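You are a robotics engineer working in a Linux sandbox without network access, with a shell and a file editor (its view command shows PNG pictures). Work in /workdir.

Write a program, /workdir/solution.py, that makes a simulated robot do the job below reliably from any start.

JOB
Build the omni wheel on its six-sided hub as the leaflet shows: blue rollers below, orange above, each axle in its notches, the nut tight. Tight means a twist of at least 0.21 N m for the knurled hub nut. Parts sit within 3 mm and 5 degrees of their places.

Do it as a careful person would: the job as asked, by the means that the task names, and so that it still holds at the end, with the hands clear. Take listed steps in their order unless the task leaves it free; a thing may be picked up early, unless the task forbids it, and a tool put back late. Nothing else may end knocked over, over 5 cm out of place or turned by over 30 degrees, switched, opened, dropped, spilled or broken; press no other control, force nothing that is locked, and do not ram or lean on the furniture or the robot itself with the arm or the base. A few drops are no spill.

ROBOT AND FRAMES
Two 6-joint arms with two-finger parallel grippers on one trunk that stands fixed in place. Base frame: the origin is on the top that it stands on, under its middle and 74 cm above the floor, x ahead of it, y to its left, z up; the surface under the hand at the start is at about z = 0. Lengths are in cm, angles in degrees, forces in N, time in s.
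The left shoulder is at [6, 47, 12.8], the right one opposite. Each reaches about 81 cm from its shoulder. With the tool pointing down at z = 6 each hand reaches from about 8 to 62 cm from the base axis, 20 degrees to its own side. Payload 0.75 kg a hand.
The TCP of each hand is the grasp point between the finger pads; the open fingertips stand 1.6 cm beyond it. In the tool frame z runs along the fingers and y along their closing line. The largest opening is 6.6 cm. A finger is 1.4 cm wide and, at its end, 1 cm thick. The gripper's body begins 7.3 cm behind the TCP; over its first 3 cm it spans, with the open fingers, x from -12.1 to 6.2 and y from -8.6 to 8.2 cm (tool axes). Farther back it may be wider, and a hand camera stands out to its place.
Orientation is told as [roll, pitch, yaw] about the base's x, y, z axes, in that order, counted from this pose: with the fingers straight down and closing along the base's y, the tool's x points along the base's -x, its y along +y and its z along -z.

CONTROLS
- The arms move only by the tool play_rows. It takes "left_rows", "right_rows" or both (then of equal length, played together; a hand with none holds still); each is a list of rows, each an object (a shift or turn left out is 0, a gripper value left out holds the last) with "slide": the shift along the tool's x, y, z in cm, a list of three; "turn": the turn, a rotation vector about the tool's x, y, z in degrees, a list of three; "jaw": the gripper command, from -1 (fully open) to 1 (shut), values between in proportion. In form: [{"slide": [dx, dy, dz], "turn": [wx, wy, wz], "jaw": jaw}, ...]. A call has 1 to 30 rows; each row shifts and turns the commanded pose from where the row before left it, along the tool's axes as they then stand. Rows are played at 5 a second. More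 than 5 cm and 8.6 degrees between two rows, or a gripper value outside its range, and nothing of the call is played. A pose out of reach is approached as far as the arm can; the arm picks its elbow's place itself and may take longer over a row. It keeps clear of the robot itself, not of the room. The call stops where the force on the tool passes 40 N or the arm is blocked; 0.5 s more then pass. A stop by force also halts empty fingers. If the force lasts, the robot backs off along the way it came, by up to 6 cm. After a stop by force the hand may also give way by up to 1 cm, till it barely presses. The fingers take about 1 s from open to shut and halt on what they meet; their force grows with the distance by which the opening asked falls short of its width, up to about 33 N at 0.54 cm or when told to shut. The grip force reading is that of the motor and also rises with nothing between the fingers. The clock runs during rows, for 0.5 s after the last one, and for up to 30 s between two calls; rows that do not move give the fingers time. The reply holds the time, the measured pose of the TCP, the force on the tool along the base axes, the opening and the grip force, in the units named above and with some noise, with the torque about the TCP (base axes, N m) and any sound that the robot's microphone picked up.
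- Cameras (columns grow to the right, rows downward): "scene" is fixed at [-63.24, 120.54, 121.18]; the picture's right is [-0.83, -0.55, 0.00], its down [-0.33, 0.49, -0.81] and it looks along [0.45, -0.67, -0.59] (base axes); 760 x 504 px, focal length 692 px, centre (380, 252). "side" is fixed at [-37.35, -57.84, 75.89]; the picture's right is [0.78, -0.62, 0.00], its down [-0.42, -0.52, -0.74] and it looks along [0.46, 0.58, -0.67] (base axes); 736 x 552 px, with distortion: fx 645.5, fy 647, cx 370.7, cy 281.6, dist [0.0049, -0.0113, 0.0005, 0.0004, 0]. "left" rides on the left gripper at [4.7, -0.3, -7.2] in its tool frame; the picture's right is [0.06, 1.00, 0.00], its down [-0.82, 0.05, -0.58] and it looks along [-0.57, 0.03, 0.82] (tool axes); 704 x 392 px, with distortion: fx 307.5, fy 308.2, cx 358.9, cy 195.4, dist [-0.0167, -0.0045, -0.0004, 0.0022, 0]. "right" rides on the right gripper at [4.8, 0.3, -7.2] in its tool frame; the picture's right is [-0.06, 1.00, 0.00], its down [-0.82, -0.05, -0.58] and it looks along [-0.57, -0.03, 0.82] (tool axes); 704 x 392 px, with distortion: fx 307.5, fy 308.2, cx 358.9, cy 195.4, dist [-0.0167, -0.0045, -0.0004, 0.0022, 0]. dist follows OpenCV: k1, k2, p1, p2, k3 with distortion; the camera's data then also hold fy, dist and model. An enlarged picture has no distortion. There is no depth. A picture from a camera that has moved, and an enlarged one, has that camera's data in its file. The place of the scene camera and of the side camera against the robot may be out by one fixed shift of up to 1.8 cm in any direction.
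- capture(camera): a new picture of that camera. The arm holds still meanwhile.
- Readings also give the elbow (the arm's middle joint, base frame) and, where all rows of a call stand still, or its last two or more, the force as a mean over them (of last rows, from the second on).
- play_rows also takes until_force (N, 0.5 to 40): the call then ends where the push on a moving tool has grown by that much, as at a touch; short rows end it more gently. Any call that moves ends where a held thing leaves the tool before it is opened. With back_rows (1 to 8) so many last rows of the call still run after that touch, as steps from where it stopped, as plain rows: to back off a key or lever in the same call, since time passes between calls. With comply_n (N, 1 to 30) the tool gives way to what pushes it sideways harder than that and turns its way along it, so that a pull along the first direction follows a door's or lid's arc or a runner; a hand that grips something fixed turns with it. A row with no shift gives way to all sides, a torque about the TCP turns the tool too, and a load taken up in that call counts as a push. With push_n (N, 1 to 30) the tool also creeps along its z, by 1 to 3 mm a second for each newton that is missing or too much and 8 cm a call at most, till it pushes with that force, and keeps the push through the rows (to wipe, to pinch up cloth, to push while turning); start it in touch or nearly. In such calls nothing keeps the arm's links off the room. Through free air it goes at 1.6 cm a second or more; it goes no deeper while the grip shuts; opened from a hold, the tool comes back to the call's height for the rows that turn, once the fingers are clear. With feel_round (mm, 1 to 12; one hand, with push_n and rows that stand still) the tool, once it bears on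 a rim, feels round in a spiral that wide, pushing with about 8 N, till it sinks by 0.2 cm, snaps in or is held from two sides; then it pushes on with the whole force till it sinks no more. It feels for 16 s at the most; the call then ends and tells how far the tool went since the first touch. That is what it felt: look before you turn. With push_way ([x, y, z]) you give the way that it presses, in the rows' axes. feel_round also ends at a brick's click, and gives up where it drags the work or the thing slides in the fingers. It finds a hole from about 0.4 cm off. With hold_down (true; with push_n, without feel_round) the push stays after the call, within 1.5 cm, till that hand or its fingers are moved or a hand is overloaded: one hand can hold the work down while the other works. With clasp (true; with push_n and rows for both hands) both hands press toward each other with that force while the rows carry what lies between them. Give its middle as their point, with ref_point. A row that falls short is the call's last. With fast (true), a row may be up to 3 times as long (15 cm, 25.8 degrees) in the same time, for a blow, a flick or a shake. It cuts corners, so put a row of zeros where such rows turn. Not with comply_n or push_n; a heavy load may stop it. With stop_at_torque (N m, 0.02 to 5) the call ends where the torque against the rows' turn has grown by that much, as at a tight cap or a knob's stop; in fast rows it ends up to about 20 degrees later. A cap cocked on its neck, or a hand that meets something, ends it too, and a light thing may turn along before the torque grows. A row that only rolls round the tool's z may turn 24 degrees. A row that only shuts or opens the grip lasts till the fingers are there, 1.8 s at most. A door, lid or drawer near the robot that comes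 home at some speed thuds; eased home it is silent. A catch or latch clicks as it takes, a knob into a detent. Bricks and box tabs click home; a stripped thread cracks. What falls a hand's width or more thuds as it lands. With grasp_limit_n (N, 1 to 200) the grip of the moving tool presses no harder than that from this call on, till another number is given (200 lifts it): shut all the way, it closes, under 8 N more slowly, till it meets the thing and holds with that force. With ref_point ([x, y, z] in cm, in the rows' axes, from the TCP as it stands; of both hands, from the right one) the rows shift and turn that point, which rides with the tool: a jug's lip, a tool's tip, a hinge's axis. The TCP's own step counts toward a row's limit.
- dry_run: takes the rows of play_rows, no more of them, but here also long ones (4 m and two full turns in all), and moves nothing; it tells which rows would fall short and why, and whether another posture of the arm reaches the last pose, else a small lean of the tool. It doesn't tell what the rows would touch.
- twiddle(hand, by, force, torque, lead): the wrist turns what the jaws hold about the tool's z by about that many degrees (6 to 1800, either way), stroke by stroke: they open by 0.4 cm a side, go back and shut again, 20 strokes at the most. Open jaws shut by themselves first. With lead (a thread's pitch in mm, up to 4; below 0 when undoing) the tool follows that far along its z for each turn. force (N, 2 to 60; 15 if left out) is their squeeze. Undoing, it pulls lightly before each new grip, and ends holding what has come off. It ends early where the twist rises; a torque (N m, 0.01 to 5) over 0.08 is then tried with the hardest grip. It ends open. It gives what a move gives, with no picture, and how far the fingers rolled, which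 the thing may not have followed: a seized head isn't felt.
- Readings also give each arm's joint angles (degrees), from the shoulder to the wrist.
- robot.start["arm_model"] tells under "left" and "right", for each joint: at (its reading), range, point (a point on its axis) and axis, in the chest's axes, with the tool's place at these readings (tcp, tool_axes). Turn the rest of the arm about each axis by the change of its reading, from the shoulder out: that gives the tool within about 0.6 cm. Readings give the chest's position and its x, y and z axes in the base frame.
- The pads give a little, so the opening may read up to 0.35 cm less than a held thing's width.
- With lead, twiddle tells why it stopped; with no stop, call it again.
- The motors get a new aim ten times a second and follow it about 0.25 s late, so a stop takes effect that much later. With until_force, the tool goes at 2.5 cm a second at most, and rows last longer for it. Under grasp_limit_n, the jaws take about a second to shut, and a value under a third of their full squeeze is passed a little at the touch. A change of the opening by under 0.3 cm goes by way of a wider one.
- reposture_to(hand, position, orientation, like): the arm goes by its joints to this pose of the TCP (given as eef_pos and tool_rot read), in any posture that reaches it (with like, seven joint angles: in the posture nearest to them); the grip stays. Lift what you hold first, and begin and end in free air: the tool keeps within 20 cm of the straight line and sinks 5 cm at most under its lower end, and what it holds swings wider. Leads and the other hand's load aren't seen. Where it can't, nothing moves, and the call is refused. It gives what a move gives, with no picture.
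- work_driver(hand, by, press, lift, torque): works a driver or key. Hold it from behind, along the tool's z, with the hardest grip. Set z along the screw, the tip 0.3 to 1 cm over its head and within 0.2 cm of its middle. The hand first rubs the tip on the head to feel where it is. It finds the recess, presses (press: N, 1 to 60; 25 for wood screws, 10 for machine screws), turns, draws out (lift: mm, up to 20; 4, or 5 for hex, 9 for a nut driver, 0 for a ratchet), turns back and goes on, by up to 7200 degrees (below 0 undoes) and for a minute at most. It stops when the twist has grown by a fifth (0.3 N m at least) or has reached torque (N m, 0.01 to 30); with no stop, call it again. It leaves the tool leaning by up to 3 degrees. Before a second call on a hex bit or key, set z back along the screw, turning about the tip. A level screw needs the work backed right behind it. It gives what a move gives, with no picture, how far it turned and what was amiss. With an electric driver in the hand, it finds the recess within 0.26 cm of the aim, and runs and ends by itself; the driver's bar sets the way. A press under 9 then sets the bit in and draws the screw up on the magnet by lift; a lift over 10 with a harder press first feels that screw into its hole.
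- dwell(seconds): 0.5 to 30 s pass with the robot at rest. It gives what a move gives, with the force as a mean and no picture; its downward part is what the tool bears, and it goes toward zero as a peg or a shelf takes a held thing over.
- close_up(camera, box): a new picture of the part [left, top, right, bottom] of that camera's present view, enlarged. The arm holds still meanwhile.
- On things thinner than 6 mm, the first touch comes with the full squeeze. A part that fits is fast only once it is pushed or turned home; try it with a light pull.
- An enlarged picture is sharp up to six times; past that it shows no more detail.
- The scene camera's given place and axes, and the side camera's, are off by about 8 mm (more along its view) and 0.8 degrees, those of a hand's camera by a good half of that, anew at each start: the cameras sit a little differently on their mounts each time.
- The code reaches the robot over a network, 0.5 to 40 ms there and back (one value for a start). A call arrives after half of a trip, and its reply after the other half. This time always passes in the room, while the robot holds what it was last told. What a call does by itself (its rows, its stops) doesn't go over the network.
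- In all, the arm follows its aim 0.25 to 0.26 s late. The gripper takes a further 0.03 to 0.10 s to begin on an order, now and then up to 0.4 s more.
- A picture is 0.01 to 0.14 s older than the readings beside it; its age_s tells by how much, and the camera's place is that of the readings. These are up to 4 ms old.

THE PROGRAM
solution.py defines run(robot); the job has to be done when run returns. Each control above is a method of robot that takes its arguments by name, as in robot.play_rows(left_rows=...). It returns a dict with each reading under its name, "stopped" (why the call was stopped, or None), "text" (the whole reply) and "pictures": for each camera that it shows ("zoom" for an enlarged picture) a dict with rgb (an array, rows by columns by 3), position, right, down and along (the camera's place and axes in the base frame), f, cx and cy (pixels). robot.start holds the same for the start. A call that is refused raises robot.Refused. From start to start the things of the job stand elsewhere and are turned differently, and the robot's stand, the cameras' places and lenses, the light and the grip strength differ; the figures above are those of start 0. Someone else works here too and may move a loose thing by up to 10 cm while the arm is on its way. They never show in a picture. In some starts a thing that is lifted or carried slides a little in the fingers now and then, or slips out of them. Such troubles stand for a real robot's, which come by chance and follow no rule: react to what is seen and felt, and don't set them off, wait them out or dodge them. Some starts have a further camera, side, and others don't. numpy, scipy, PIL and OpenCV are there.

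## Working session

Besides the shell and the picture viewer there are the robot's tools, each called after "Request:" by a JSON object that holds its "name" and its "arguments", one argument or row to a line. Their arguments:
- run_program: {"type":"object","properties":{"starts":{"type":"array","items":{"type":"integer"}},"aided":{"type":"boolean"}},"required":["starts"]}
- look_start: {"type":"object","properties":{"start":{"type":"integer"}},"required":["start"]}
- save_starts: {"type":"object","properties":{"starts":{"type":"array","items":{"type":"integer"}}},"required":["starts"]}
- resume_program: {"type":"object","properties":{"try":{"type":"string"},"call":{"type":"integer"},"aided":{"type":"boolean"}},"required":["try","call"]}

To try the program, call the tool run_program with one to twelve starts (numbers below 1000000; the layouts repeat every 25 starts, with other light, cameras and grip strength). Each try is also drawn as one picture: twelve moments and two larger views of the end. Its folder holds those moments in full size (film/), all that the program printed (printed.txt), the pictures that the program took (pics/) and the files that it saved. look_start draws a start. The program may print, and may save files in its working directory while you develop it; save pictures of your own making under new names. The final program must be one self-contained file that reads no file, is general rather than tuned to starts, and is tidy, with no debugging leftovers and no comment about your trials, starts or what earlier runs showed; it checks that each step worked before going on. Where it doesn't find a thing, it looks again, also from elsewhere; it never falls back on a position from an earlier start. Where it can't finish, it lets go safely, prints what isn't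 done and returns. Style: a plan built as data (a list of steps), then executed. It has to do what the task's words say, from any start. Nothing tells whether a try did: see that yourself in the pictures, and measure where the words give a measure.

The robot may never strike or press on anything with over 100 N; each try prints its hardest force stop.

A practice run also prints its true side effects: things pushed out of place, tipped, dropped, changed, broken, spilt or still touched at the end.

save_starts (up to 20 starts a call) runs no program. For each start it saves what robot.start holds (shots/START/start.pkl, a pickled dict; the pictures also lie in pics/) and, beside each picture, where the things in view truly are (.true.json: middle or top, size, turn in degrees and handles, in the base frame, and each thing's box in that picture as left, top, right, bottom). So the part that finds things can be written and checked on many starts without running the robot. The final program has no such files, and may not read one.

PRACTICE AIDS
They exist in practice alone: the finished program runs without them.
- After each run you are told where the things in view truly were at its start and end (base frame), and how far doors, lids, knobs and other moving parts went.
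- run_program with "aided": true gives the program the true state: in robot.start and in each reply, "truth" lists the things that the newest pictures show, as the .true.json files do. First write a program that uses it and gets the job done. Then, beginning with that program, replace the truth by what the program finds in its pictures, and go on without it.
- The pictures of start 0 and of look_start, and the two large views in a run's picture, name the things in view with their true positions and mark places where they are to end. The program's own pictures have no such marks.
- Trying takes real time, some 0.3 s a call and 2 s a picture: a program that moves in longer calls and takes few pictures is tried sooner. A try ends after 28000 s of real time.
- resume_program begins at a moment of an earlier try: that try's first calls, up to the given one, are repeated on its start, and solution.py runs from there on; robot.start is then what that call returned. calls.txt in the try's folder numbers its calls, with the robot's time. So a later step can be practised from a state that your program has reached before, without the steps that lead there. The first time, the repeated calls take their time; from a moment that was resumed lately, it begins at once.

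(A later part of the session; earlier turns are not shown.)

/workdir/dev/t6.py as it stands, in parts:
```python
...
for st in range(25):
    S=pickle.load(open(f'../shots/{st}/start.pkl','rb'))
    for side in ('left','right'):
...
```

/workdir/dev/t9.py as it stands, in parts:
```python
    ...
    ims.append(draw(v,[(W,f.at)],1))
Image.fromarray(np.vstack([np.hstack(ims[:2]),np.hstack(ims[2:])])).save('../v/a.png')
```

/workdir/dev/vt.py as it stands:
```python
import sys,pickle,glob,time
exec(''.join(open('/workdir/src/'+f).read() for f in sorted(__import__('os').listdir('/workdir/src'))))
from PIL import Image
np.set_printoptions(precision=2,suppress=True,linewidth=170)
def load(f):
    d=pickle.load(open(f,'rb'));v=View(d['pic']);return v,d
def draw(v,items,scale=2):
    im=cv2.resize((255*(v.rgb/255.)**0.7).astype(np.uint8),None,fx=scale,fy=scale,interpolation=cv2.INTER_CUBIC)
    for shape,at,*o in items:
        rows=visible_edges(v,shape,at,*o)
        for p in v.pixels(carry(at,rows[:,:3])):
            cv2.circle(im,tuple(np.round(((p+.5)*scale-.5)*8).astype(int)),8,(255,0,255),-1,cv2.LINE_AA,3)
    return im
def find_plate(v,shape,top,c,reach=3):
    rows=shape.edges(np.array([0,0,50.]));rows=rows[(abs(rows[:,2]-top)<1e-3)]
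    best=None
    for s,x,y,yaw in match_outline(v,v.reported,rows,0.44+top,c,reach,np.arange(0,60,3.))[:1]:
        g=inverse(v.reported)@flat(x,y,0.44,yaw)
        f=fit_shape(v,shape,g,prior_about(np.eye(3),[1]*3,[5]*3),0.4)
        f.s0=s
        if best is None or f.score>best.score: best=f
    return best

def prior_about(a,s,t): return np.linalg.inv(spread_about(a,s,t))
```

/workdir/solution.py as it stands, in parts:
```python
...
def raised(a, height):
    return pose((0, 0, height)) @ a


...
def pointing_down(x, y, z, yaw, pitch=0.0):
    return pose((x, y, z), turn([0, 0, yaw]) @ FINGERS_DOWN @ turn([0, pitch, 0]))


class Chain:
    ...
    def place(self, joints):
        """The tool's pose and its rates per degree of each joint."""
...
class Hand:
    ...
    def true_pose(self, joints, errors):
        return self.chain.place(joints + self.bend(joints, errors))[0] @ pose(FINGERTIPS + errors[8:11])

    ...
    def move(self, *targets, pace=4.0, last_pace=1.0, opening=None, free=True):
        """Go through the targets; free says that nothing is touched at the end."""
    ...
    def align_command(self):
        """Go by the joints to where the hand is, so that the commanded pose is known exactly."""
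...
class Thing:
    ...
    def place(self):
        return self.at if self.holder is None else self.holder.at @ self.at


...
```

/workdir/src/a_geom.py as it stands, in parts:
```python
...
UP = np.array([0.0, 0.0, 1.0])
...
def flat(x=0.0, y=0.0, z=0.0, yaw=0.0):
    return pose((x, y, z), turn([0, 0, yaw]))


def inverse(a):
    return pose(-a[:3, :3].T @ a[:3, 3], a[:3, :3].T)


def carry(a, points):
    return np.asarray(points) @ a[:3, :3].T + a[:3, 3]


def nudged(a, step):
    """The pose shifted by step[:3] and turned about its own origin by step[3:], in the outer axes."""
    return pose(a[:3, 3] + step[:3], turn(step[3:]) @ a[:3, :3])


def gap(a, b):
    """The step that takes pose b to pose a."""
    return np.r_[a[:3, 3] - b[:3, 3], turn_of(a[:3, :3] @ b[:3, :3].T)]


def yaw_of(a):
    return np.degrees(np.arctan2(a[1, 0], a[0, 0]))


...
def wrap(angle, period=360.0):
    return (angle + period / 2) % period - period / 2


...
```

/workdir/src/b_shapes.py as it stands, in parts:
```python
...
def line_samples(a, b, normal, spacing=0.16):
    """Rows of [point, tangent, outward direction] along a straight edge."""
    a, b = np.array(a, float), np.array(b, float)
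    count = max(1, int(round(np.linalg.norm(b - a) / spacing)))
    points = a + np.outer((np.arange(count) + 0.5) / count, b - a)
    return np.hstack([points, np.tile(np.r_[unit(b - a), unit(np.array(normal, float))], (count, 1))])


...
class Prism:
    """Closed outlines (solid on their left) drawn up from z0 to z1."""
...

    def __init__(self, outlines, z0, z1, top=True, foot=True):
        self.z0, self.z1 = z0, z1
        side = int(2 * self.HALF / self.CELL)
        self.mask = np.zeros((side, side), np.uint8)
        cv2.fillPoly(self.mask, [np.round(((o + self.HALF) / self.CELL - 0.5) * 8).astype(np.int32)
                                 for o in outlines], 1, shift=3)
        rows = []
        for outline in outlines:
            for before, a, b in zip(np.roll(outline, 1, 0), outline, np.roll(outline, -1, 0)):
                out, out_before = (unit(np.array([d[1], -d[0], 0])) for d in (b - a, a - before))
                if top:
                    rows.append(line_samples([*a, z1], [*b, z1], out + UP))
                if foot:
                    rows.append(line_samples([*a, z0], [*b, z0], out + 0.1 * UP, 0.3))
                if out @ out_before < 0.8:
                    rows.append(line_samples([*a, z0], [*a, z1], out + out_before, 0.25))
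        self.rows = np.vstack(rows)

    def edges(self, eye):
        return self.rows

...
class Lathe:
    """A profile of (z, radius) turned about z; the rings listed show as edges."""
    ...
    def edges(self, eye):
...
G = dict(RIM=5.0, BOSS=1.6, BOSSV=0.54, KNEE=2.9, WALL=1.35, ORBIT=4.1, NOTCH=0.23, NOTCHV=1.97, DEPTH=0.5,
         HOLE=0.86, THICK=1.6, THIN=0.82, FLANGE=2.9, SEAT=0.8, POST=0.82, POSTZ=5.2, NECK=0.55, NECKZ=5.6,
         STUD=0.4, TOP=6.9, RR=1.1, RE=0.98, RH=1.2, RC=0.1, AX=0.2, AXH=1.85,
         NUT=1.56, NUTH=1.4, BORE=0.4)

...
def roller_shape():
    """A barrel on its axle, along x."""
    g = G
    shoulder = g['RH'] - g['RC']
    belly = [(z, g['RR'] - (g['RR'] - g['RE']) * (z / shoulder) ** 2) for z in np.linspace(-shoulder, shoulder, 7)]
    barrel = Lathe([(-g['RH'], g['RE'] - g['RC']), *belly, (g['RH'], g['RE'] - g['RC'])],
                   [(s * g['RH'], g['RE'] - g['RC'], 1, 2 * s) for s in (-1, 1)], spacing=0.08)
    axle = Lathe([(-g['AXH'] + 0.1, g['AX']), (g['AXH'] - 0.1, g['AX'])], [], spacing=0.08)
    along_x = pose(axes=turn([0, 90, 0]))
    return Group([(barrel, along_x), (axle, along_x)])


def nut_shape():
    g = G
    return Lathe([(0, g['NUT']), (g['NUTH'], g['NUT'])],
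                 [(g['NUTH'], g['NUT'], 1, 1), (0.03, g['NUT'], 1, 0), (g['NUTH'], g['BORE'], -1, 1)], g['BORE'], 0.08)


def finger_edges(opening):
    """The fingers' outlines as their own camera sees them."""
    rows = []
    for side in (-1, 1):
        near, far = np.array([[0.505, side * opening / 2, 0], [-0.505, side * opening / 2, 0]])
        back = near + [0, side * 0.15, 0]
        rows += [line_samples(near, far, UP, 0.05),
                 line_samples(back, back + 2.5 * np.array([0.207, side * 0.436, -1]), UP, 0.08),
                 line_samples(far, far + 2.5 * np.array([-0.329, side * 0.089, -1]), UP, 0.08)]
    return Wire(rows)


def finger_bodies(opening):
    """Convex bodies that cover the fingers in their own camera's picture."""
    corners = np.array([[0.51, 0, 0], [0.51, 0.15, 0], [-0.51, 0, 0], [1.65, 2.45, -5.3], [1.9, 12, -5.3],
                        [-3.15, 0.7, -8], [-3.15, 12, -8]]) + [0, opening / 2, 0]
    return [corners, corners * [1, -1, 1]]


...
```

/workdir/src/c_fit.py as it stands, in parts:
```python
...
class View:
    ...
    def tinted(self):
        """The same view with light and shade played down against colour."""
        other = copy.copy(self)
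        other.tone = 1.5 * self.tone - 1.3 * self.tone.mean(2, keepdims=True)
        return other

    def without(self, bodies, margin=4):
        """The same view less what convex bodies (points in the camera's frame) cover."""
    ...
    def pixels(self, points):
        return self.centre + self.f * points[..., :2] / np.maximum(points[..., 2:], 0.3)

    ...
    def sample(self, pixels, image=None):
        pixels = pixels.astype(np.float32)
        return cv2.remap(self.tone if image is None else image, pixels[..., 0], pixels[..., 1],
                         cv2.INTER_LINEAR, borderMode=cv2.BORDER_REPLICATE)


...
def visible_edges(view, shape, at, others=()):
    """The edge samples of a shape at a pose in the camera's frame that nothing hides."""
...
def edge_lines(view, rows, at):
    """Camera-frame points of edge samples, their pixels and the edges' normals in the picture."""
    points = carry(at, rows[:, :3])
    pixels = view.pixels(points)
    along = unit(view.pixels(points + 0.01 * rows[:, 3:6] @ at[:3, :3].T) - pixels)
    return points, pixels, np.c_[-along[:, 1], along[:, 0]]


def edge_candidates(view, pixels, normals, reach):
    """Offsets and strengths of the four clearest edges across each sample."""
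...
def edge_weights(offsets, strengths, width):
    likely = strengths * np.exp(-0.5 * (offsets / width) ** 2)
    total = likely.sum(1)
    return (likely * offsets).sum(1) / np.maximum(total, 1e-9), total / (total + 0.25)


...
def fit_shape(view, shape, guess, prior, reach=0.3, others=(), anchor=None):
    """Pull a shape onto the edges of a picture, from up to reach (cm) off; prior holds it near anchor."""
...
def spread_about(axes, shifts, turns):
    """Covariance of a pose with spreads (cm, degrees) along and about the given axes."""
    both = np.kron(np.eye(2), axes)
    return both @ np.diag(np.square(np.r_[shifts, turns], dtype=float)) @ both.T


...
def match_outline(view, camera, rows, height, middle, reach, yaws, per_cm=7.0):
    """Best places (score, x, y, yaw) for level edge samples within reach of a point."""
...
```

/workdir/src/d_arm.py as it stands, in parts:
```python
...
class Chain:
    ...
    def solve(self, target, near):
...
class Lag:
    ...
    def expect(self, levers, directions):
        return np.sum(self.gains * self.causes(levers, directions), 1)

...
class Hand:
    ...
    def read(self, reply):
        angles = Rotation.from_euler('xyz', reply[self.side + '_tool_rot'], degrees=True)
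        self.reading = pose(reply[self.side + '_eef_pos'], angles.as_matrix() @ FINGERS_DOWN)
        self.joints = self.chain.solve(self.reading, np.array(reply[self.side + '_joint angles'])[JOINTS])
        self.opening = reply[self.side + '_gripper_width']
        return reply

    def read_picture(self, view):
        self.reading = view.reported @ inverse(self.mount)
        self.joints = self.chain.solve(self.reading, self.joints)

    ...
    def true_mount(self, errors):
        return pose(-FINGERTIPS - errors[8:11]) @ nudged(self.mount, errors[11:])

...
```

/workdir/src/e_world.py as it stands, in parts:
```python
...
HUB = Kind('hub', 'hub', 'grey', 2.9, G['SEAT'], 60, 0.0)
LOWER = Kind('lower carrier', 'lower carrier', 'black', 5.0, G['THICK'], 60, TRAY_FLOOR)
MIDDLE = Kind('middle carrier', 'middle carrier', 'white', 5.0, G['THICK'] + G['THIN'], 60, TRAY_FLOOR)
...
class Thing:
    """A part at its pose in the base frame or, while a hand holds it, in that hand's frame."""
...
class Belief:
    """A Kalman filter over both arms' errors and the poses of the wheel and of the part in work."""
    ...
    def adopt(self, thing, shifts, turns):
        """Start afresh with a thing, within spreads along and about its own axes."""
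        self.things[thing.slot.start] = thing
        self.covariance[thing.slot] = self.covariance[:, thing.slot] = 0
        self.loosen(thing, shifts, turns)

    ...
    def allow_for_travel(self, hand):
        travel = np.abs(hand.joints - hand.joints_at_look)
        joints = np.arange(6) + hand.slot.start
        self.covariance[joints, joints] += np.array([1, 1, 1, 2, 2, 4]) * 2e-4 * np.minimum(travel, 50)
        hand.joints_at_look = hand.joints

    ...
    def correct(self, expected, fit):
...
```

View /workdir/v/a.png

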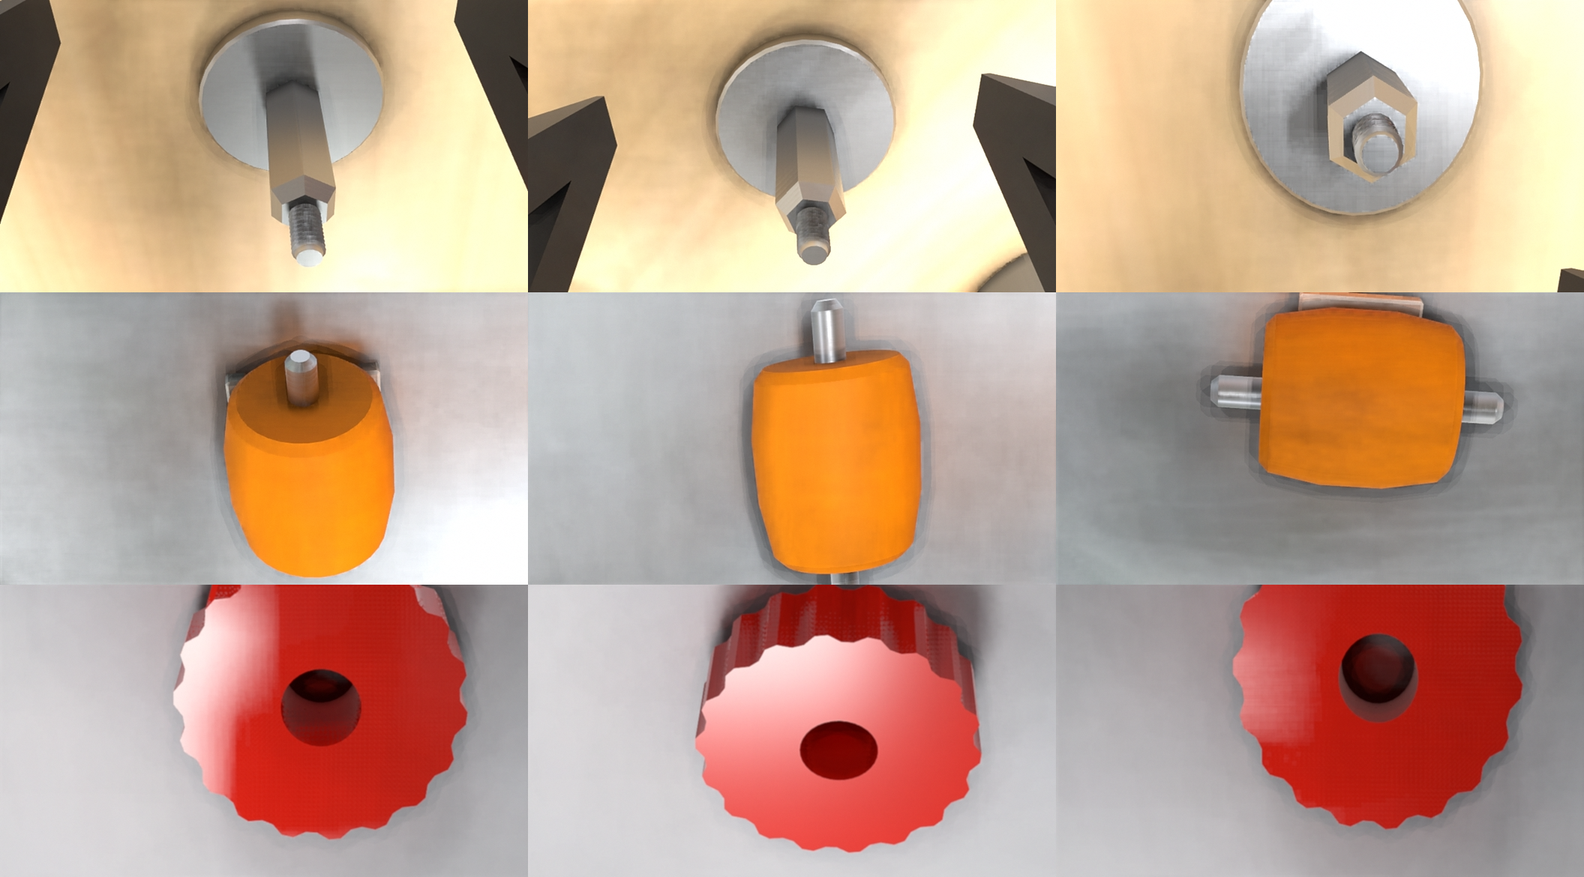

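```bash
cd /workdir; python - <<'EOF'
s=open('/workdir/src/b_shapes.py').read()
a=s.index('def nut_shape');b=s.index('def finger_edges')
s=s[:a]+'''def nut_shape():
    g = G
    angle = np.radians(np.arange(0, 360, 18)[:, None] + [-2.0, 2.0, 7.0, 11.0]).ravel()
    rim = np.tile([g['NUT'], g['NUT'], g['FLUTE'], g['FLUTE']], 20)[:, None] * np.c_[np.cos(angle), np.sin(angle)]
    bore = g['BORE'] * np.c_[np.cos(angle), np.sin(angle)][::-2]
    return Prism([rim, bore], 0, g['NUTH'], upright=False)


'''+s[b:]
s=s.replace("NUT=1.56,","NUT=1.6, FLUTE=1.52,").replace("top=True, foot=True):","top=True, foot=True, upright=True):").replace("if out @ out_before < 0.8:","if upright and out @ out_before < 0.8:")
s=s.replace('''    belly = [(z, g['RR'] - (g['RR'] - g['RE']) * (z / shoulder) ** 2) for z in np.linspace(-shoulder, shoulder, 7)]
    barrel = Lathe([(-g['RH'], g['RE'] - g['RC']), *belly, (g['RH'], g['RE'] - g['RC'])],
                   [(s * g['RH'], g['RE'] - g['RC'], 1, 2 * s) for s in (-1, 1)], spacing=0.08)''','''    half = [(g['RB'], g['RR']), (shoulder, g['RE']), (g['RH'], g['RF'])]
    barrel = Lathe([(-z, r) for z, r in half[::-1]] + half,
                   [(s * g['RH'], g['RF'], 1, 2 * s) for s in (-1, 1)]
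                   + [(s * shoulder, g['RE'], 1, 0.5 * s, True) for s in (-1, 1)], spacing=0.08)''').replace("RC=0.1,","RC=0.1, RB=0.3, RF=0.85,").replace(", 0.5 * s, True)",", 0.5 * s)")
open('/workdir/src/b_shapes.py','w').write(s)
EOF
cd dev; cat > t10.py <<'EOF'
from vt import *
from scipy.optimize import least_squares
from scipy.spatial import cKDTree
import itertools
def calibrate(st,side):
    S=pickle.load(open(f'../shots/{st}/start.pkl','rb'))
    class R: start=S
    B=Belief(R);h=B.hands[side=='right'];kind=LOWER if side=='left' else MIDDLE
    def get(n):
        v,d=load(f'../runs/011_start{st}/{side}_{n}.pkl');h.read_picture(v);h.opening=d['opening'];B.allow_for_travel(h);return v,d
    v,d=get('fingers');F=Thing(HUB,np.eye(4),None);F.shape=finger_edges(h.opening);F.holder=h;e=B.expect(h,F)
    f=max((fit_shape(v,F.shape,nudged(e[0],np.r_[s,0,0,0]),np.linalg.inv(e[2]),.3,anchor=e[0]) for s in itertools.product((0,-.6,.6),repeat=3)),key=lambda f:f.score);B.correct(e,f);print(st,side,'fingers',f.score)
    P=None;c=[t for t in d['truth'] if t['name']==kind.name][0]['centre']
    for k in range(6):
        v,d=get('cal%d'%k);v=v.without([carry(inverse(h.true_mount(h.errors)),b) for b in finger_bodies(h.opening)])
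        rows=kind.shape.edges(np.array([0,0,50.]));rows=rows[abs(rows[:,2]-kind.top)<1e-3]
        sc,x,y,yw=match_outline(v,h.camera,rows,.44+kind.top,c,3,np.arange(0,60,3.))[0]
        if P is None: P=Thing(kind,flat(x,y,.44,yw),B.PART);B.adopt(P,[3,3,.03],[.2,.2,10])
        g=flat(x,y,.44,yaw_of(P.at)+wrap(yw-yaw_of(P.at),60))
        e=B.expect(h,P);f=fit_shape(v,P.shape,inverse(h.camera)@g,np.linalg.inv(e[2]),.4,anchor=e[0]);B.correct(e,f)
    print(gap(f.at,e[0]),h.errors,P.at[:3,3]-c)
    out={}
    for n in ('hub','rol','nut'):
        for f in sorted(glob.glob(f'../runs/011_start{st}/{side}_{n}?.pkl')):
            v,d=get(f[-8:-4]);v=v.without([carry(inverse(h.true_mount(h.errors)),b) for b in finger_bodies(h.opening)])
            out.setdefault(n,[]).append((v.tinted() if n=='rol' else v,h.camera))
    return out,d['truth'],P.at[:3,3]-c
D={(st,side):calibrate(st,side) for st in (3,21) for side in ('left','right')}
def refine(n,make,keys,z0,name,period):
    sets=[]
    for (st,side),(out,T,off) in D.items():
        if n not in out: continue
        ts=[t for t in T if (name if n!='rol' else ('blue' if side=='left' else 'orange')) in t['name']]
        t=max(ts,key=lambda t:t['centre'][0]-abs(abs(t['centre'][1])-20));c=np.array(t['centre'])+off
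        v,cam=out[n][1]
        f=max((fit_shape(v,make(),inverse(cam)@flat(c[0]+dx,c[1]+dy,z0,t['yaw']+y),np.linalg.inv(spread_about(inverse(cam)[:3,:3],[.5,.5,.1],[.5,.5,10])),.3) for y in ([0] if n=='rol' else np.arange(4)*period/4) for dx in (-.4,0,.4) for dy in (-.4,0,.4)),key=lambda f:f.score)
        w=cam@f.at;print(n,st,side,round(f.score,2),w[:3,3],c,wrap(yaw_of(w)-t['yaw'],period).round(1))
        sets.append((out[n],np.r_[w[:2,3],z0,yaw_of(w)]))
    x=np.r_[[G[k] for k in keys],np.ravel([s[1] for s in sets]),np.zeros(3*sum(len(s[0]) for s in sets))];nk=len(keys)
    def views(x):
        G.update(zip(keys,x[:nk]));sh=make();k=nk+4*len(sets)
        for i,(vs,_) in enumerate(sets):
            for v,cam in vs:
                yield v,sh,nudged(inverse(cam)@flat(*x[nk+4*i:nk+4*i+4]),np.r_[x[k:k+3],0,0,0]);k+=3
    for width in (6,4,2.5,1.5,1.2):
        obs=[]
        for v,sh,at in views(x):
            r=visible_edges(v,sh,at);p,px,nn=edge_lines(v,r,at);o,s=edge_candidates(v,px,nn,2.5*width);m,wt=edge_weights(o,s,width);obs.append((r,px+m[:,None]*nn,nn,wt))
        def res(x):
            out=[]
            for (v,sh,at),(r,t,nn,wt) in zip(views(x),obs):
                rows=sh.edges(inverse(at)[:3,3]);rows=rows[cKDTree(rows*[1,1,1,.3,.3,.3,.3,.3,.3]).query(r*[1,1,1,.3,.3,.3,.3,.3,.3])[1]]
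                P=rows[:,:3]+rows[:,3:6]*np.sum((r[:,:3]-rows[:,:3])*rows[:,3:6],1,keepdims=True)
                out.append(np.sqrt(wt)*np.sum((v.pixels(carry(at,P))-t)*nn,1)/width/2)
            return np.concatenate(out+[x[nk+4*len(sets):]/.03,(x[nk+2:nk+4*len(sets):4]-z0)/.1])
        for it in range(2):
            r0=res(x);Jm=np.array([(res(x+2e-3*e)-r0)/2e-3 for e in np.eye(len(x))[:nk+4*len(sets)]]).T if 0 else None
            Jm=np.array([(res(x+2e-3*e)-r0)/2e-3 for e in np.eye(len(x))[:nk]]+[0*r0]*(len(x)-nk)).T
            ends=np.cumsum([0]+[len(o[0]) for o in obs]);base=nk+4*len(sets)
            own=np.concatenate([[i]*len(s[0]) for i,s in enumerate(sets)])
            for c in range(7):
                e=np.zeros(len(x))
                if c<4: e[nk+c:base:4]=2e-3
                else: e[base+c-4::3]=2e-3
                d=(res(x+e)-r0)/2e-3
                for k in range(len(obs)): Jm[ends[k]:ends[k+1],nk+4*own[k]+c if c<4 else base+3*k+c-4]=d[ends[k]:ends[k+1]]
            m=len(x)-base;Jm[ends[-1]:ends[-1]+m,base:]=np.eye(m)/.03
            for i in range(len(sets)): Jm[ends[-1]+m+i,nk+4*i+2]=10
            x=x-np.linalg.solve(Jm.T@Jm+np.eye(len(x))*np.r_[[30]*nk,[.01]*(len(x)-nk)],Jm.T@r0);break
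    print({k:round(G[k],3) for k in keys},'z',x[nk+2:base:4],'score',np.array([o[3].mean()/.8 for o in obs]))
    return [cv2.resize(draw(v,[(sh,at)],1),(528,292),interpolation=cv2.INTER_AREA) for v,sh,at in list(views(x))[-4:-1]]
G.update(POSTZ=5.1,NECKZ=5.5,NECK=.62)
ims=[refine('hub',hub_shape,['FLANGE','SEAT','POST','POSTZ','NECK','NECKZ','STUD','TOP'],0,'six',60),
 refine('rol',roller_shape,['RR','RE','RF','RH','RC','RB','AX'],1.54,'roller',180),
 refine('nut',nut_shape,['NUT','FLUTE','BORE','NUTH'],.44,'nut',18)]
Image.fromarray(np.vstack([np.hstack(r) for r in ims])).save('../v/a.png')
EOF
time python t10.py
```

```text
3 left fingers 0.9985383890129675
[ 0.   -0.01  0.02  0.11 -0.01  0.05] [-0.3  -0.24 -0.21 -0.24  2.09 -2.76  0.07 -0.29  0.03 -0.2  -0.11 -0.13  0.26  0.38 -0.26 -0.44 -0.48] [-0.32 -0.21 -0.76]
3 right fingers 0.9944318901488459
[-0.05 -0.06  0.04  0.11 -0.03 -0.  ] [-0.   -0.43  0.03  1.17 -0.66 -2.99  0.34 -0.23  0.06  0.06 -0.06  0.24 -0.11 -0.17 -0.03 -0.71  0.26] [ 0.1   0.23 -1.16]
21 left fingers 0.9832346168048647
[ 0.   -0.06 -0.02  0.09  0.    0.01] [-0.19 -0.22 -0.2  -1.17 -2.01 -1.18  0.29 -0.57 -0.07  0.04 -0.14 -0.35  0.18  0.4  -0.09 -0.1  -0.26] [ 1.22  0.44 -0.76]
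21 right fingers 0.9870015683664604
[-0.03  0.01  0.    0.06 -0.01  0.01] [-0.04 -0.14 -0.28  3.18  0.67  4.98  0.1  -0.21  0.08  0.02 -0.08 -0.07 -0.15 -0.09  0.48  0.17  0.32] [-0.68  0.5  -1.16]
hub 3 left 0.85 [17.14 -1.37 -0.05] [17.08 -1.21  2.74] -0.3
hub 3 right 0.83 [17.34 -0.57 -0.04] [17.5  -0.77  2.34] 0.2
hub 21 left 0.86 [16.8  -0.64 -0.09] [16.62 -0.46  2.74] 1.5
hub 21 right 0.84 [14.48 -0.26 -0.13] [14.72 -0.4   2.34] 1.9
{'FLANGE': np.float64(2.882), 'SEAT': np.float64(0.797), 'POST': np.float64(0.814), 'POSTZ': np.float64(5.059), 'NECK': np.float64(0.564), 'NECKZ': np.float64(5.484), 'STUD': np.float64(0.396), 'TOP': np.float64(6.878)} z [0.1  0.09 0.08 0.01] score [0.86 0.87 0.87 0.88 0.61 0.84 0.85 0.89 0.85 0.69 0.79 0.88 0.85 0.87 0.35 0.84 0.85 0.87 0.86 0.52]
rol 3 left 0.84 [ 9.29 19.37  1.68] [ 9.38 19.29  0.74] 0.2
rol 3 right 0.81 [  8.81 -21.89   1.57] [  8.8  -21.77   0.34] 0.2
rol 21 left 0.85 [10.15 24.16  1.65] [10.12 24.14  0.74] 1.1
rol 21 right 0.83 [  8.12 -22.47   1.59] [  8.02 -22.3    0.34] 0.7
{'RR': np.float64(1.108), 'RE': np.float64(0.983), 'RF': np.float64(0.867), 'RH': np.float64(1.214), 'RC': np.float64(0.097), 'RB': np.float64(0.408), 'AX': np.float64(0.199)} z [1.55 1.48 1.52 1.51] score [0.73 0.81 0.32 0.36 0.74 0.43 0.83 0.81 0.84 0.79 0.79 0.54 0.78 0.82 0.81 0.81 0.32 0.47 0.84 0.79 0.82 0.83 0.78 0.78]
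nut 21 left 0.46 [18.36 30.76  0.72] [18.42 30.74  0.34] -7.1
{'NUT': np.float64(1.596), 'FLUTE': np.float64(1.529), 'BORE': np.float64(0.39), 'NUTH': np.float64(1.417)} z [0.49] score [0.31 0.25 0.38 0.32 0.32 0.37]
real	0m31.507s
user	0m30.236s
sys	0m2.421s
```

View /workdir/v/a.png

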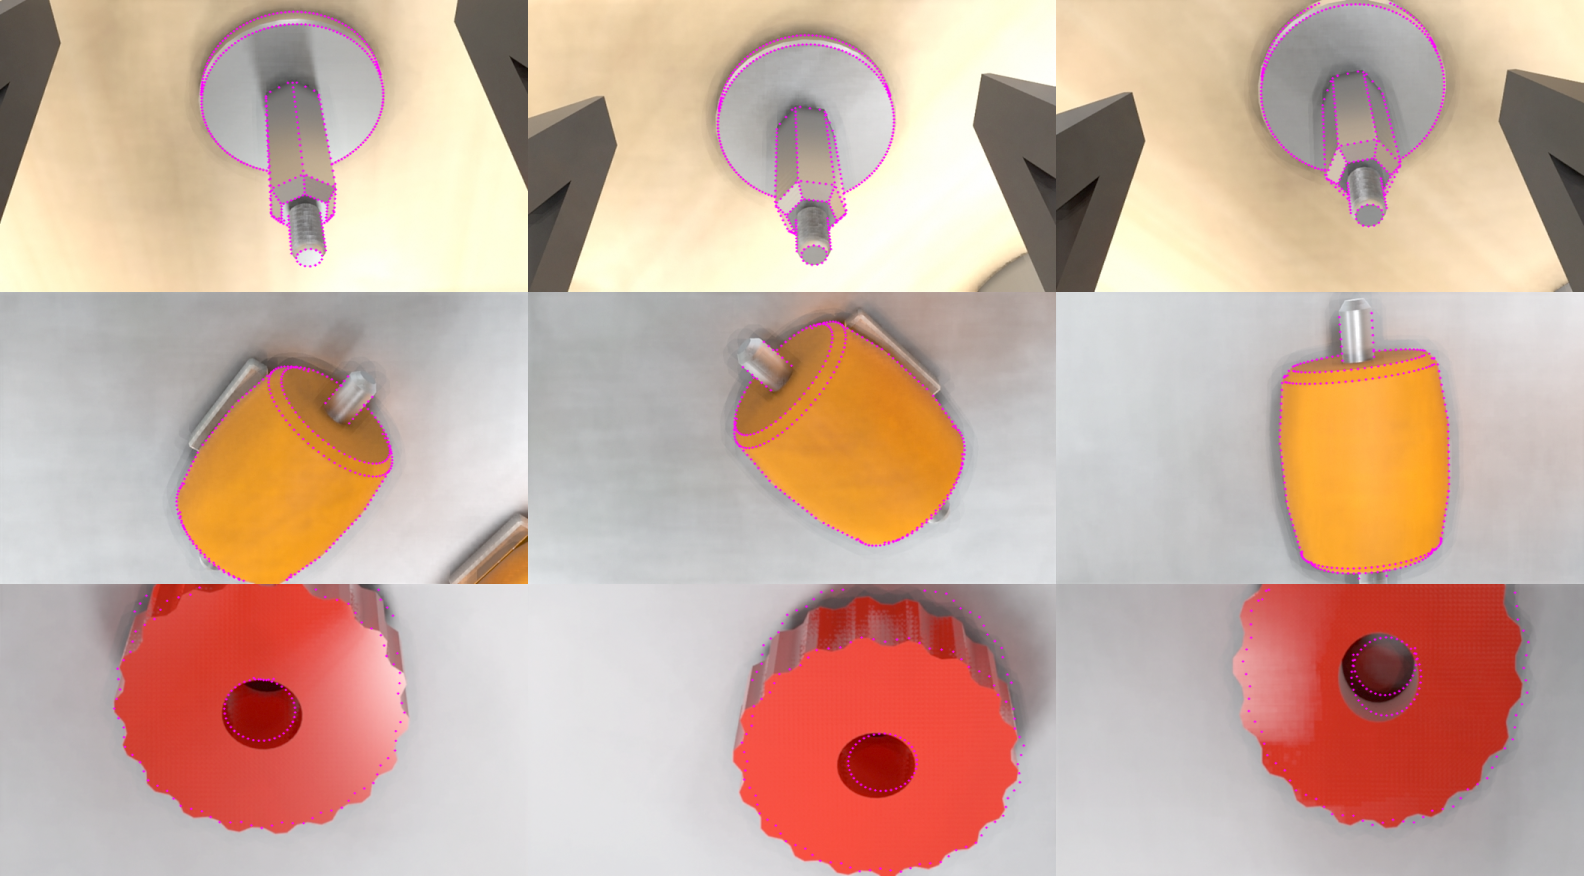

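```bash
cd /workdir/dev; python - <<'EOF'
s=open('t10.py').read()
s=s[:s.index('D={(st')]+'''
out,T,off=calibrate(21,'left')
ims=[]
for k in (1,3,4,5):
    v,cam=out['nut'][k]
    t=np.arange(-100,101)/50
    X,Y=np.meshgrid(18.3+t,30.7+t);im=v.sample(v.pixels(carry(inverse(cam),np.stack([X,Y,0*X+1.84],-1))),v.rgb);ims.append(cv2.resize(im,None,fx=1.7,fy=1.7))
    if k==4:
        m=(im[...,0].astype(int)-im[...,1]>15).astype(np.uint8);c=max(cv2.findContours(m,0,1)[0],key=len)[:,0]/50-2
        c=c[abs(c[:,1])<1.9];cx=cv2.minEnclosingCircle(c.astype(np.float32));print(cx)
        d=c-cx[0];a=np.arctan2(d[:,1],d[:,0]);r=np.hypot(*d.T);ok=r>1.4
        for n in range(16,26): print(n,round(abs(np.mean((r[ok]-r[ok].mean())*np.exp(1j*n*a[ok])))*2,3),end='; ')
        print(r[ok].mean())
Image.fromarray(np.hstack(ims)).save('../v/a.png')
'''
exec(s)
EOF
```

```text
21 left fingers 0.9832346168048647
[ 0.   -0.06 -0.02  0.09  0.    0.01] [-0.19 -0.22 -0.2  -1.17 -2.01 -1.18  0.29 -0.57 -0.07  0.04 -0.14 -0.35  0.18  0.4  -0.09 -0.1  -0.26] [ 1.22  0.44 -0.76]
((-0.10000006854534149, 0.3554913103580475), 1.965227723121643)
16 0.022; 17 0.021; 18 0.019; 19 0.009; 20 0.032; 21 0.028; 22 0.031; 23 0.011; 24 0.007; 25 0.016; 1.7227366758982006
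```

View /workdir/v/a.png

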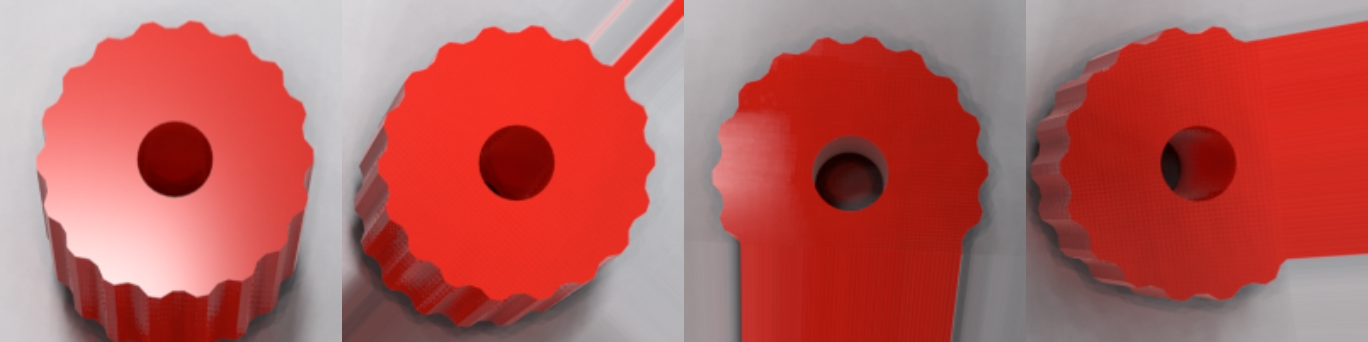

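```bash
cd /workdir; python - <<'EOF'
s=open('/workdir/src/b_shapes.py').read()
s=s.replace("np.arange(0, 360, 18)[:, None] + [-2.0, 2.0, 7.0, 11.0]","np.arange(0, 360, 20)[:, None] + [-2.5, 2.5, 7.5, 12.5]").replace("g['FLUTE']], 20)","g['FLUTE']], 18)").replace("BORE=0.4)","BORE=0.44)")
s=s.replace("POSTZ=5.2, NECK=0.55, NECKZ=5.6","POSTZ=5.1, NECK=0.565, NECKZ=5.5").replace("RH=1.2, RC=0.1, RB=0.3, RF=0.85","RH=1.21, RC=0.1, RB=0.4, RF=0.865")
s=s.replace("if foot:\n                    rows.append(line_samples([*a, z0], [*b, z0], out + 0.1 * UP, 0.3))","if foot:\n                    rows.append(line_samples([*a, z0], [*b, z0], out + 0.1 * UP, 0.3))")
open('/workdir/src/b_shapes.py','w').write(s)
EOF
cd dev; python - <<'EOF'
s=open('t10.py').read()
s=s[:s.index('G.update(POSTZ')].replace('for st in (3,21) for side in (\'left\',\'right\')',"for st in (21,) for side in ('left',)").replace("v.tinted() if n=='rol' else v","v.tinted()").replace("(-.4,0,.4)","(-.2,0,.2)").replace('(6,4,2.5,1.5,1.2)','(12,9,6,4,2.5,1.5,1.2,1.2)').replace('/.03','/.06')+'''
Image.fromarray(np.hstack(refine('nut',nut_shape,['NUT','FLUTE','BORE','NUTH'],.44,'nut',20))).save('../v/a.png')
'''
exec(s)
EOF
```

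```text
21 left fingers 0.9832346168048647
[ 0.   -0.06 -0.02  0.09  0.    0.01] [-0.19 -0.22 -0.2  -1.17 -2.01 -1.18  0.29 -0.57 -0.07  0.04 -0.14 -0.35  0.18  0.4  -0.09 -0.1  -0.26] [ 1.22  0.44 -0.76]
nut 21 left 0.89 [18.35 30.73  0.64] [18.42 30.74  0.34] 3.6
{'NUT': np.float64(1.627), 'FLUTE': np.float64(1.536), 'BORE': np.float64(0.445), 'NUTH': np.float64(1.33)} z [0.53] score [0.93 0.94 0.95 0.86 0.95 0.81]
```

View /workdir/v/a.png

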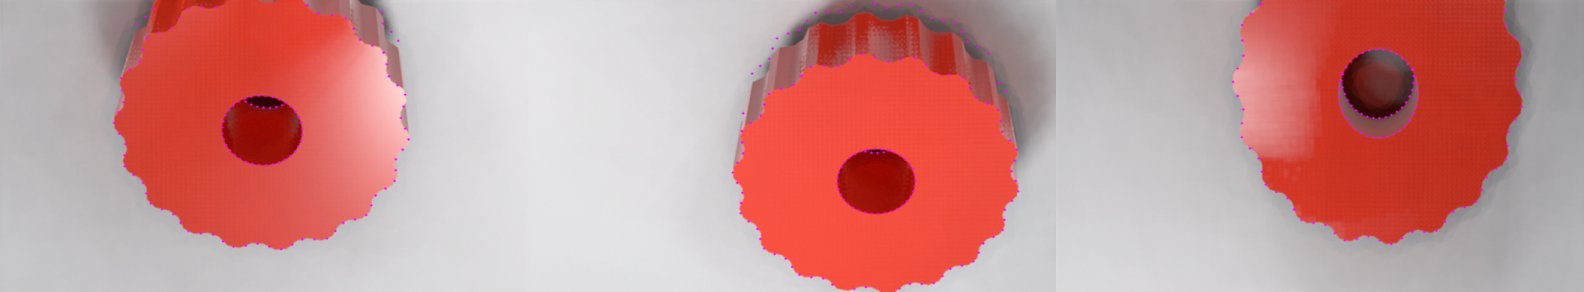

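```bash
cd /workdir; cat > dev/e8.py <<'EOF'
np.set_printoptions(precision=2,suppress=True,linewidth=170)
def run(robot):
    B=Belief(robot);h=B.hands[0];h.align_command();rng=np.random.default_rng(1)
    h.move(pointing_down(22,30,24,-45),pointing_down(16,0,14,-90),last_pace=3)
    res={};log=[]
    for rep in range(12):
      for mode in 'ABCD':
        T=pointing_down(16+rng.uniform(-3,3),rng.uniform(-3,3),9,rng.uniform(-170,-10))
        h.move(raised(T,5),raised(T,1.5),last_pace=1.5);m=[gap(h.at,T)]
        h.move(T,last_pace=.8);m.append(gap(h.at,T))
        for k in range(3):
            if mode=='A': h.move(T)
            if mode in 'BD':
                r=h.chain.place(h.joints)[1];e=gap(T,h.at)
                if mode=='B': d=np.r_[np.linalg.solve(r[:3,:3],e[:3]),0,0,0]
                else:
                    W=np.array([1,1,.4,.05,.05,.05]);d=np.linalg.solve((r.T*W**2)@r+np.eye(6)*.05**2,r.T@(W**2*e));d[abs(d)<.04]=0
                h.move(h.true_pose(h.joints+d,h.errors))
            if mode=='C': h.move(raised(T,1.5));h.move(T,last_pace=.8)
            m.append(gap(h.at,T))
        res.setdefault(mode,[]).append(m)
    for mode,m in res.items():
        m=np.array(m);m[:,0,2]-=1.5;print(mode,'rms per stage');print(np.sqrt((m**2).mean(0)).T[:3],'\nmean z',m[:,:,2].mean(0),'best-of lateral',np.minimum.accumulate(np.hypot(m[:,1:,0],m[:,1:,1]),1).mean(0))
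    np.save('res.npy',np.array(list(res.values())));print(h.lag.gains.T)
EOF
cat src/*.py dev/e8.py > solution.py
```

```text
(no output)
```

Request:
{"name": "run_program", "arguments": {
  "starts": [3,5]
}}

```text
start 3: the program ran to its end; ended at 419 s after 278 calls; force stops 0; side effects: none; picture: runs/012_start3/film.png
truly, at the start (base frame, cm): six-sided hub middle [17.4, -1.0, 3.5], turned -77.0 degrees; lower carrier middle [18.2, 21.8, 1.2], turned -83.0 degrees; middle carrier middle [16.5, -14.5, 1.6], turned -82.0 degrees; star cover middle [18.3, -27.0, 0.8], turned -82.0 degrees; blue roller middle [3.1, 32.8, 1.5], turned -83.0 degrees; blue roller middle [4.0, 25.9, 1.5], turned -83.0 degrees; blue roller middle [4.9, 18.9, 1.5], turned -83.0 degrees; blue roller middle [7.9, 33.4, 1.5], turned -83.0 degrees; blue roller middle [8.8, 26.5, 1.5], turned -83.0 degrees; blue roller middle [9.7, 19.5, 1.5], turned -83.0 degrees; orange roller middle [3.0, -15.8, 1.5], turned -82.0 degrees; orange roller middle [4.0, -22.7, 1.5], turned -82.0 degrees; orange roller middle [5.0, -29.6, 1.5], turned -82.0 degrees; orange roller middle [7.7, -15.1, 1.5], turned -82.0 degrees; orange roller middle [8.7, -22.0, 1.5], turned -82.0 degrees; orange roller middle [9.7, -29.0, 1.5], turned -82.0 degrees
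truly, at the end (base frame, cm): six-sided hub middle [17.4, -1.0, 3.5], turned -77.0 degrees; lower carrier middle [18.2, 21.8, 1.2], turned -83.0 degrees; middle carrier middle [16.5, -14.5, 1.6], turned -82.0 degrees; star cover middle [18.3, -27.0, 0.8], turned -82.0 degrees; blue roller middle [3.1, 32.8, 1.5], turned -83.0 degrees; blue roller middle [4.0, 25.9, 1.5], turned -83.0 degrees; blue roller middle [4.9, 18.9, 1.5], turned -83.0 degrees; blue roller middle [7.9, 33.4, 1.5], turned -83.0 degrees; blue roller middle [8.8, 26.5, 1.5], turned -83.0 degrees; blue roller middle [9.7, 19.5, 1.5], turned -83.0 degrees; orange roller middle [3.0, -15.8, 1.5], turned -82.0 degrees; orange roller middle [4.0, -22.7, 1.5], turned -82.0 degrees; orange roller middle [5.0, -29.6, 1.5], turned -82.0 degrees; orange roller middle [7.7, -15.1, 1.5], turned -82.0 degrees; orange roller middle [8.7, -22.0, 1.5], turned -82.0 degrees; orange roller middle [9.7, -29.0, 1.5], turned -82.0 degrees
A rms per stage
[[0.1  0.07 0.07 0.06 0.04]
 [0.09 0.1  0.12 0.13 0.18]
 [0.12 0.1  0.19 0.18 0.2 ]] 
mean z [ 0.02 -0.   -0.12  0.    0.08] best-of lateral [0.1  0.08 0.07 0.07]
B rms per stage
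[[0.12 0.04 0.04 0.05 0.03]
 [0.07 0.1  0.09 0.09 0.09]
 [0.19 0.1  0.2  0.14 0.11]] 
mean z [ 0.08 -0.04 -0.16  0.06  0.04] best-of lateral [0.09 0.06 0.05 0.04]
C rms per stage
[[0.1  0.07 0.07 0.06 0.06]
 [0.1  0.1  0.07 0.06 0.07]
 [0.13 0.11 0.21 0.11 0.09]] 
mean z [-0.02 -0.    0.02 -0.02 -0.01] best-of lateral [0.11 0.07 0.05 0.05]
D rms per stage
[[0.12 0.07 0.06 0.05 0.06]
 [0.1  0.08 0.11 0.1  0.07]
 [0.11 0.11 0.17 0.12 0.18]] 
mean z [-0.02 -0.05 -0.1  -0.03  0.08] best-of lateral [0.09 0.08 0.05 0.05]
[[ 0.05 -0.29  0.69 -0.09 -0.59  0.04]
 [ 1.    1.33  0.88  1.    0.87  1.  ]
 [ 0.23  0.37  0.26  0.12  0.03  0.26]
 [ 0.    0.49  0.15 -0.    0.01 -0.  ]]

start 5: the program ran to its end; ended at 413 s after 278 calls; force stops 0; side effects: none; picture: runs/012_start5/film.png
truly, at the start (base frame, cm): six-sided hub middle [12.9, 0.9, 3.5], turned -100.0 degrees; lower carrier middle [19.4, 20.4, 1.2], turned -87.0 degrees; middle carrier middle [18.0, -17.8, 1.6], turned -96.0 degrees; star cover middle [16.6, -30.4, 0.8], turned -96.0 degrees; blue roller middle [5.2, 32.5, 1.5], turned -87.0 degrees; blue roller middle [5.6, 25.5, 1.5], turned -87.0 degrees; blue roller middle [5.9, 18.5, 1.5], turned -87.0 degrees; blue roller middle [10.0, 32.8, 1.5], turned -87.0 degrees; blue roller middle [10.4, 25.8, 1.5], turned -87.0 degrees; blue roller middle [10.7, 18.8, 1.5], turned -87.0 degrees; orange roller middle [4.5, -15.7, 1.5], turned -96.0 degrees; orange roller middle [3.8, -22.7, 1.5], turned -96.0 degrees; orange roller middle [3.0, -29.6, 1.5], turned -96.0 degrees; orange roller middle [9.3, -16.2, 1.5], turned -96.0 degrees; orange roller middle [8.6, -23.2, 1.5], turned -96.0 degrees; orange roller middle [7.8, -30.1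, 1.5], turned -96.0 degrees
truly, at the end (base frame, cm): six-sided hub middle [12.9, 0.9, 3.5], turned -100.0 degrees; lower carrier middle [19.4, 20.4, 1.2], turned -87.0 degrees; middle carrier middle [18.0, -17.8, 1.6], turned -96.0 degrees; star cover middle [16.6, -30.4, 0.8], turned -96.0 degrees; blue roller middle [5.2, 32.5, 1.5], turned -87.0 degrees; blue roller middle [5.6, 25.5, 1.5], turned -87.0 degrees; blue roller middle [5.9, 18.5, 1.5], turned -87.0 degrees; blue roller middle [10.0, 32.8, 1.5], turned -87.0 degrees; blue roller middle [10.4, 25.8, 1.5], turned -87.0 degrees; blue roller middle [10.7, 18.8, 1.5], turned -87.0 degrees; orange roller middle [4.5, -15.7, 1.5], turned -96.0 degrees; orange roller middle [3.8, -22.7, 1.5], turned -96.0 degrees; orange roller middle [3.0, -29.6, 1.5], turned -96.0 degrees; orange roller middle [9.3, -16.2, 1.5], turned -96.0 degrees; orange roller middle [8.6, -23.2, 1.5], turned -96.0 degrees; orange roller middle [7.8, -30.1, 1.5], turned -96.0 degrees
A rms per stage
[[0.11 0.09 0.08 0.05 0.03]
 [0.08 0.06 0.08 0.08 0.08]
 [0.11 0.08 0.13 0.08 0.12]] 
mean z [-0.   -0.01 -0.09  0.    0.  ] best-of lateral [0.09 0.06 0.05 0.04]
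B rms per stage
[[0.1  0.05 0.04 0.07 0.06]
 [0.06 0.05 0.09 0.12 0.12]
 [0.1  0.05 0.18 0.1  0.06]] 
mean z [ 0.01 -0.01 -0.16 -0.03  0.01] best-of lateral [0.07 0.06 0.06 0.05]
C rms per stage
[[0.1  0.06 0.07 0.09 0.07]
 [0.1  0.09 0.05 0.04 0.04]
 [0.11 0.14 0.12 0.13 0.07]] 
mean z [-0.01 -0.01  0.02 -0.01 -0.03] best-of lateral [0.09 0.06 0.05 0.04]
D rms per stage
[[0.05 0.05 0.05 0.05 0.06]
 [0.08 0.08 0.12 0.06 0.08]
 [0.07 0.1  0.15 0.11 0.1 ]] 
mean z [ 0.01 -0.04 -0.11  0.01  0.06] best-of lateral [0.09 0.08 0.06 0.05]
[[-0.03  0.16  0.1   0.01 -0.09 -0.32]
 [ 1.    1.31  1.01  0.99  0.84  1.  ]
 [ 0.24  0.4   0.28  0.12  0.    0.37]
 [ 0.    0.42  0.23 -0.    0.   -0.  ]]
```

```bash
cd /workdir; head -5 runs/012_start3/calls.txt | cut -c1-600; ls runs/012_start3
```

```text
1 0.8 s reposture_to
2 5.2 s play_rows
3 8.1 s play_rows
4 9.3 s play_rows
5 10.2 s play_rows
calls.txt
film
film.png
pics
printed.txt
res.npy
solution.py
```

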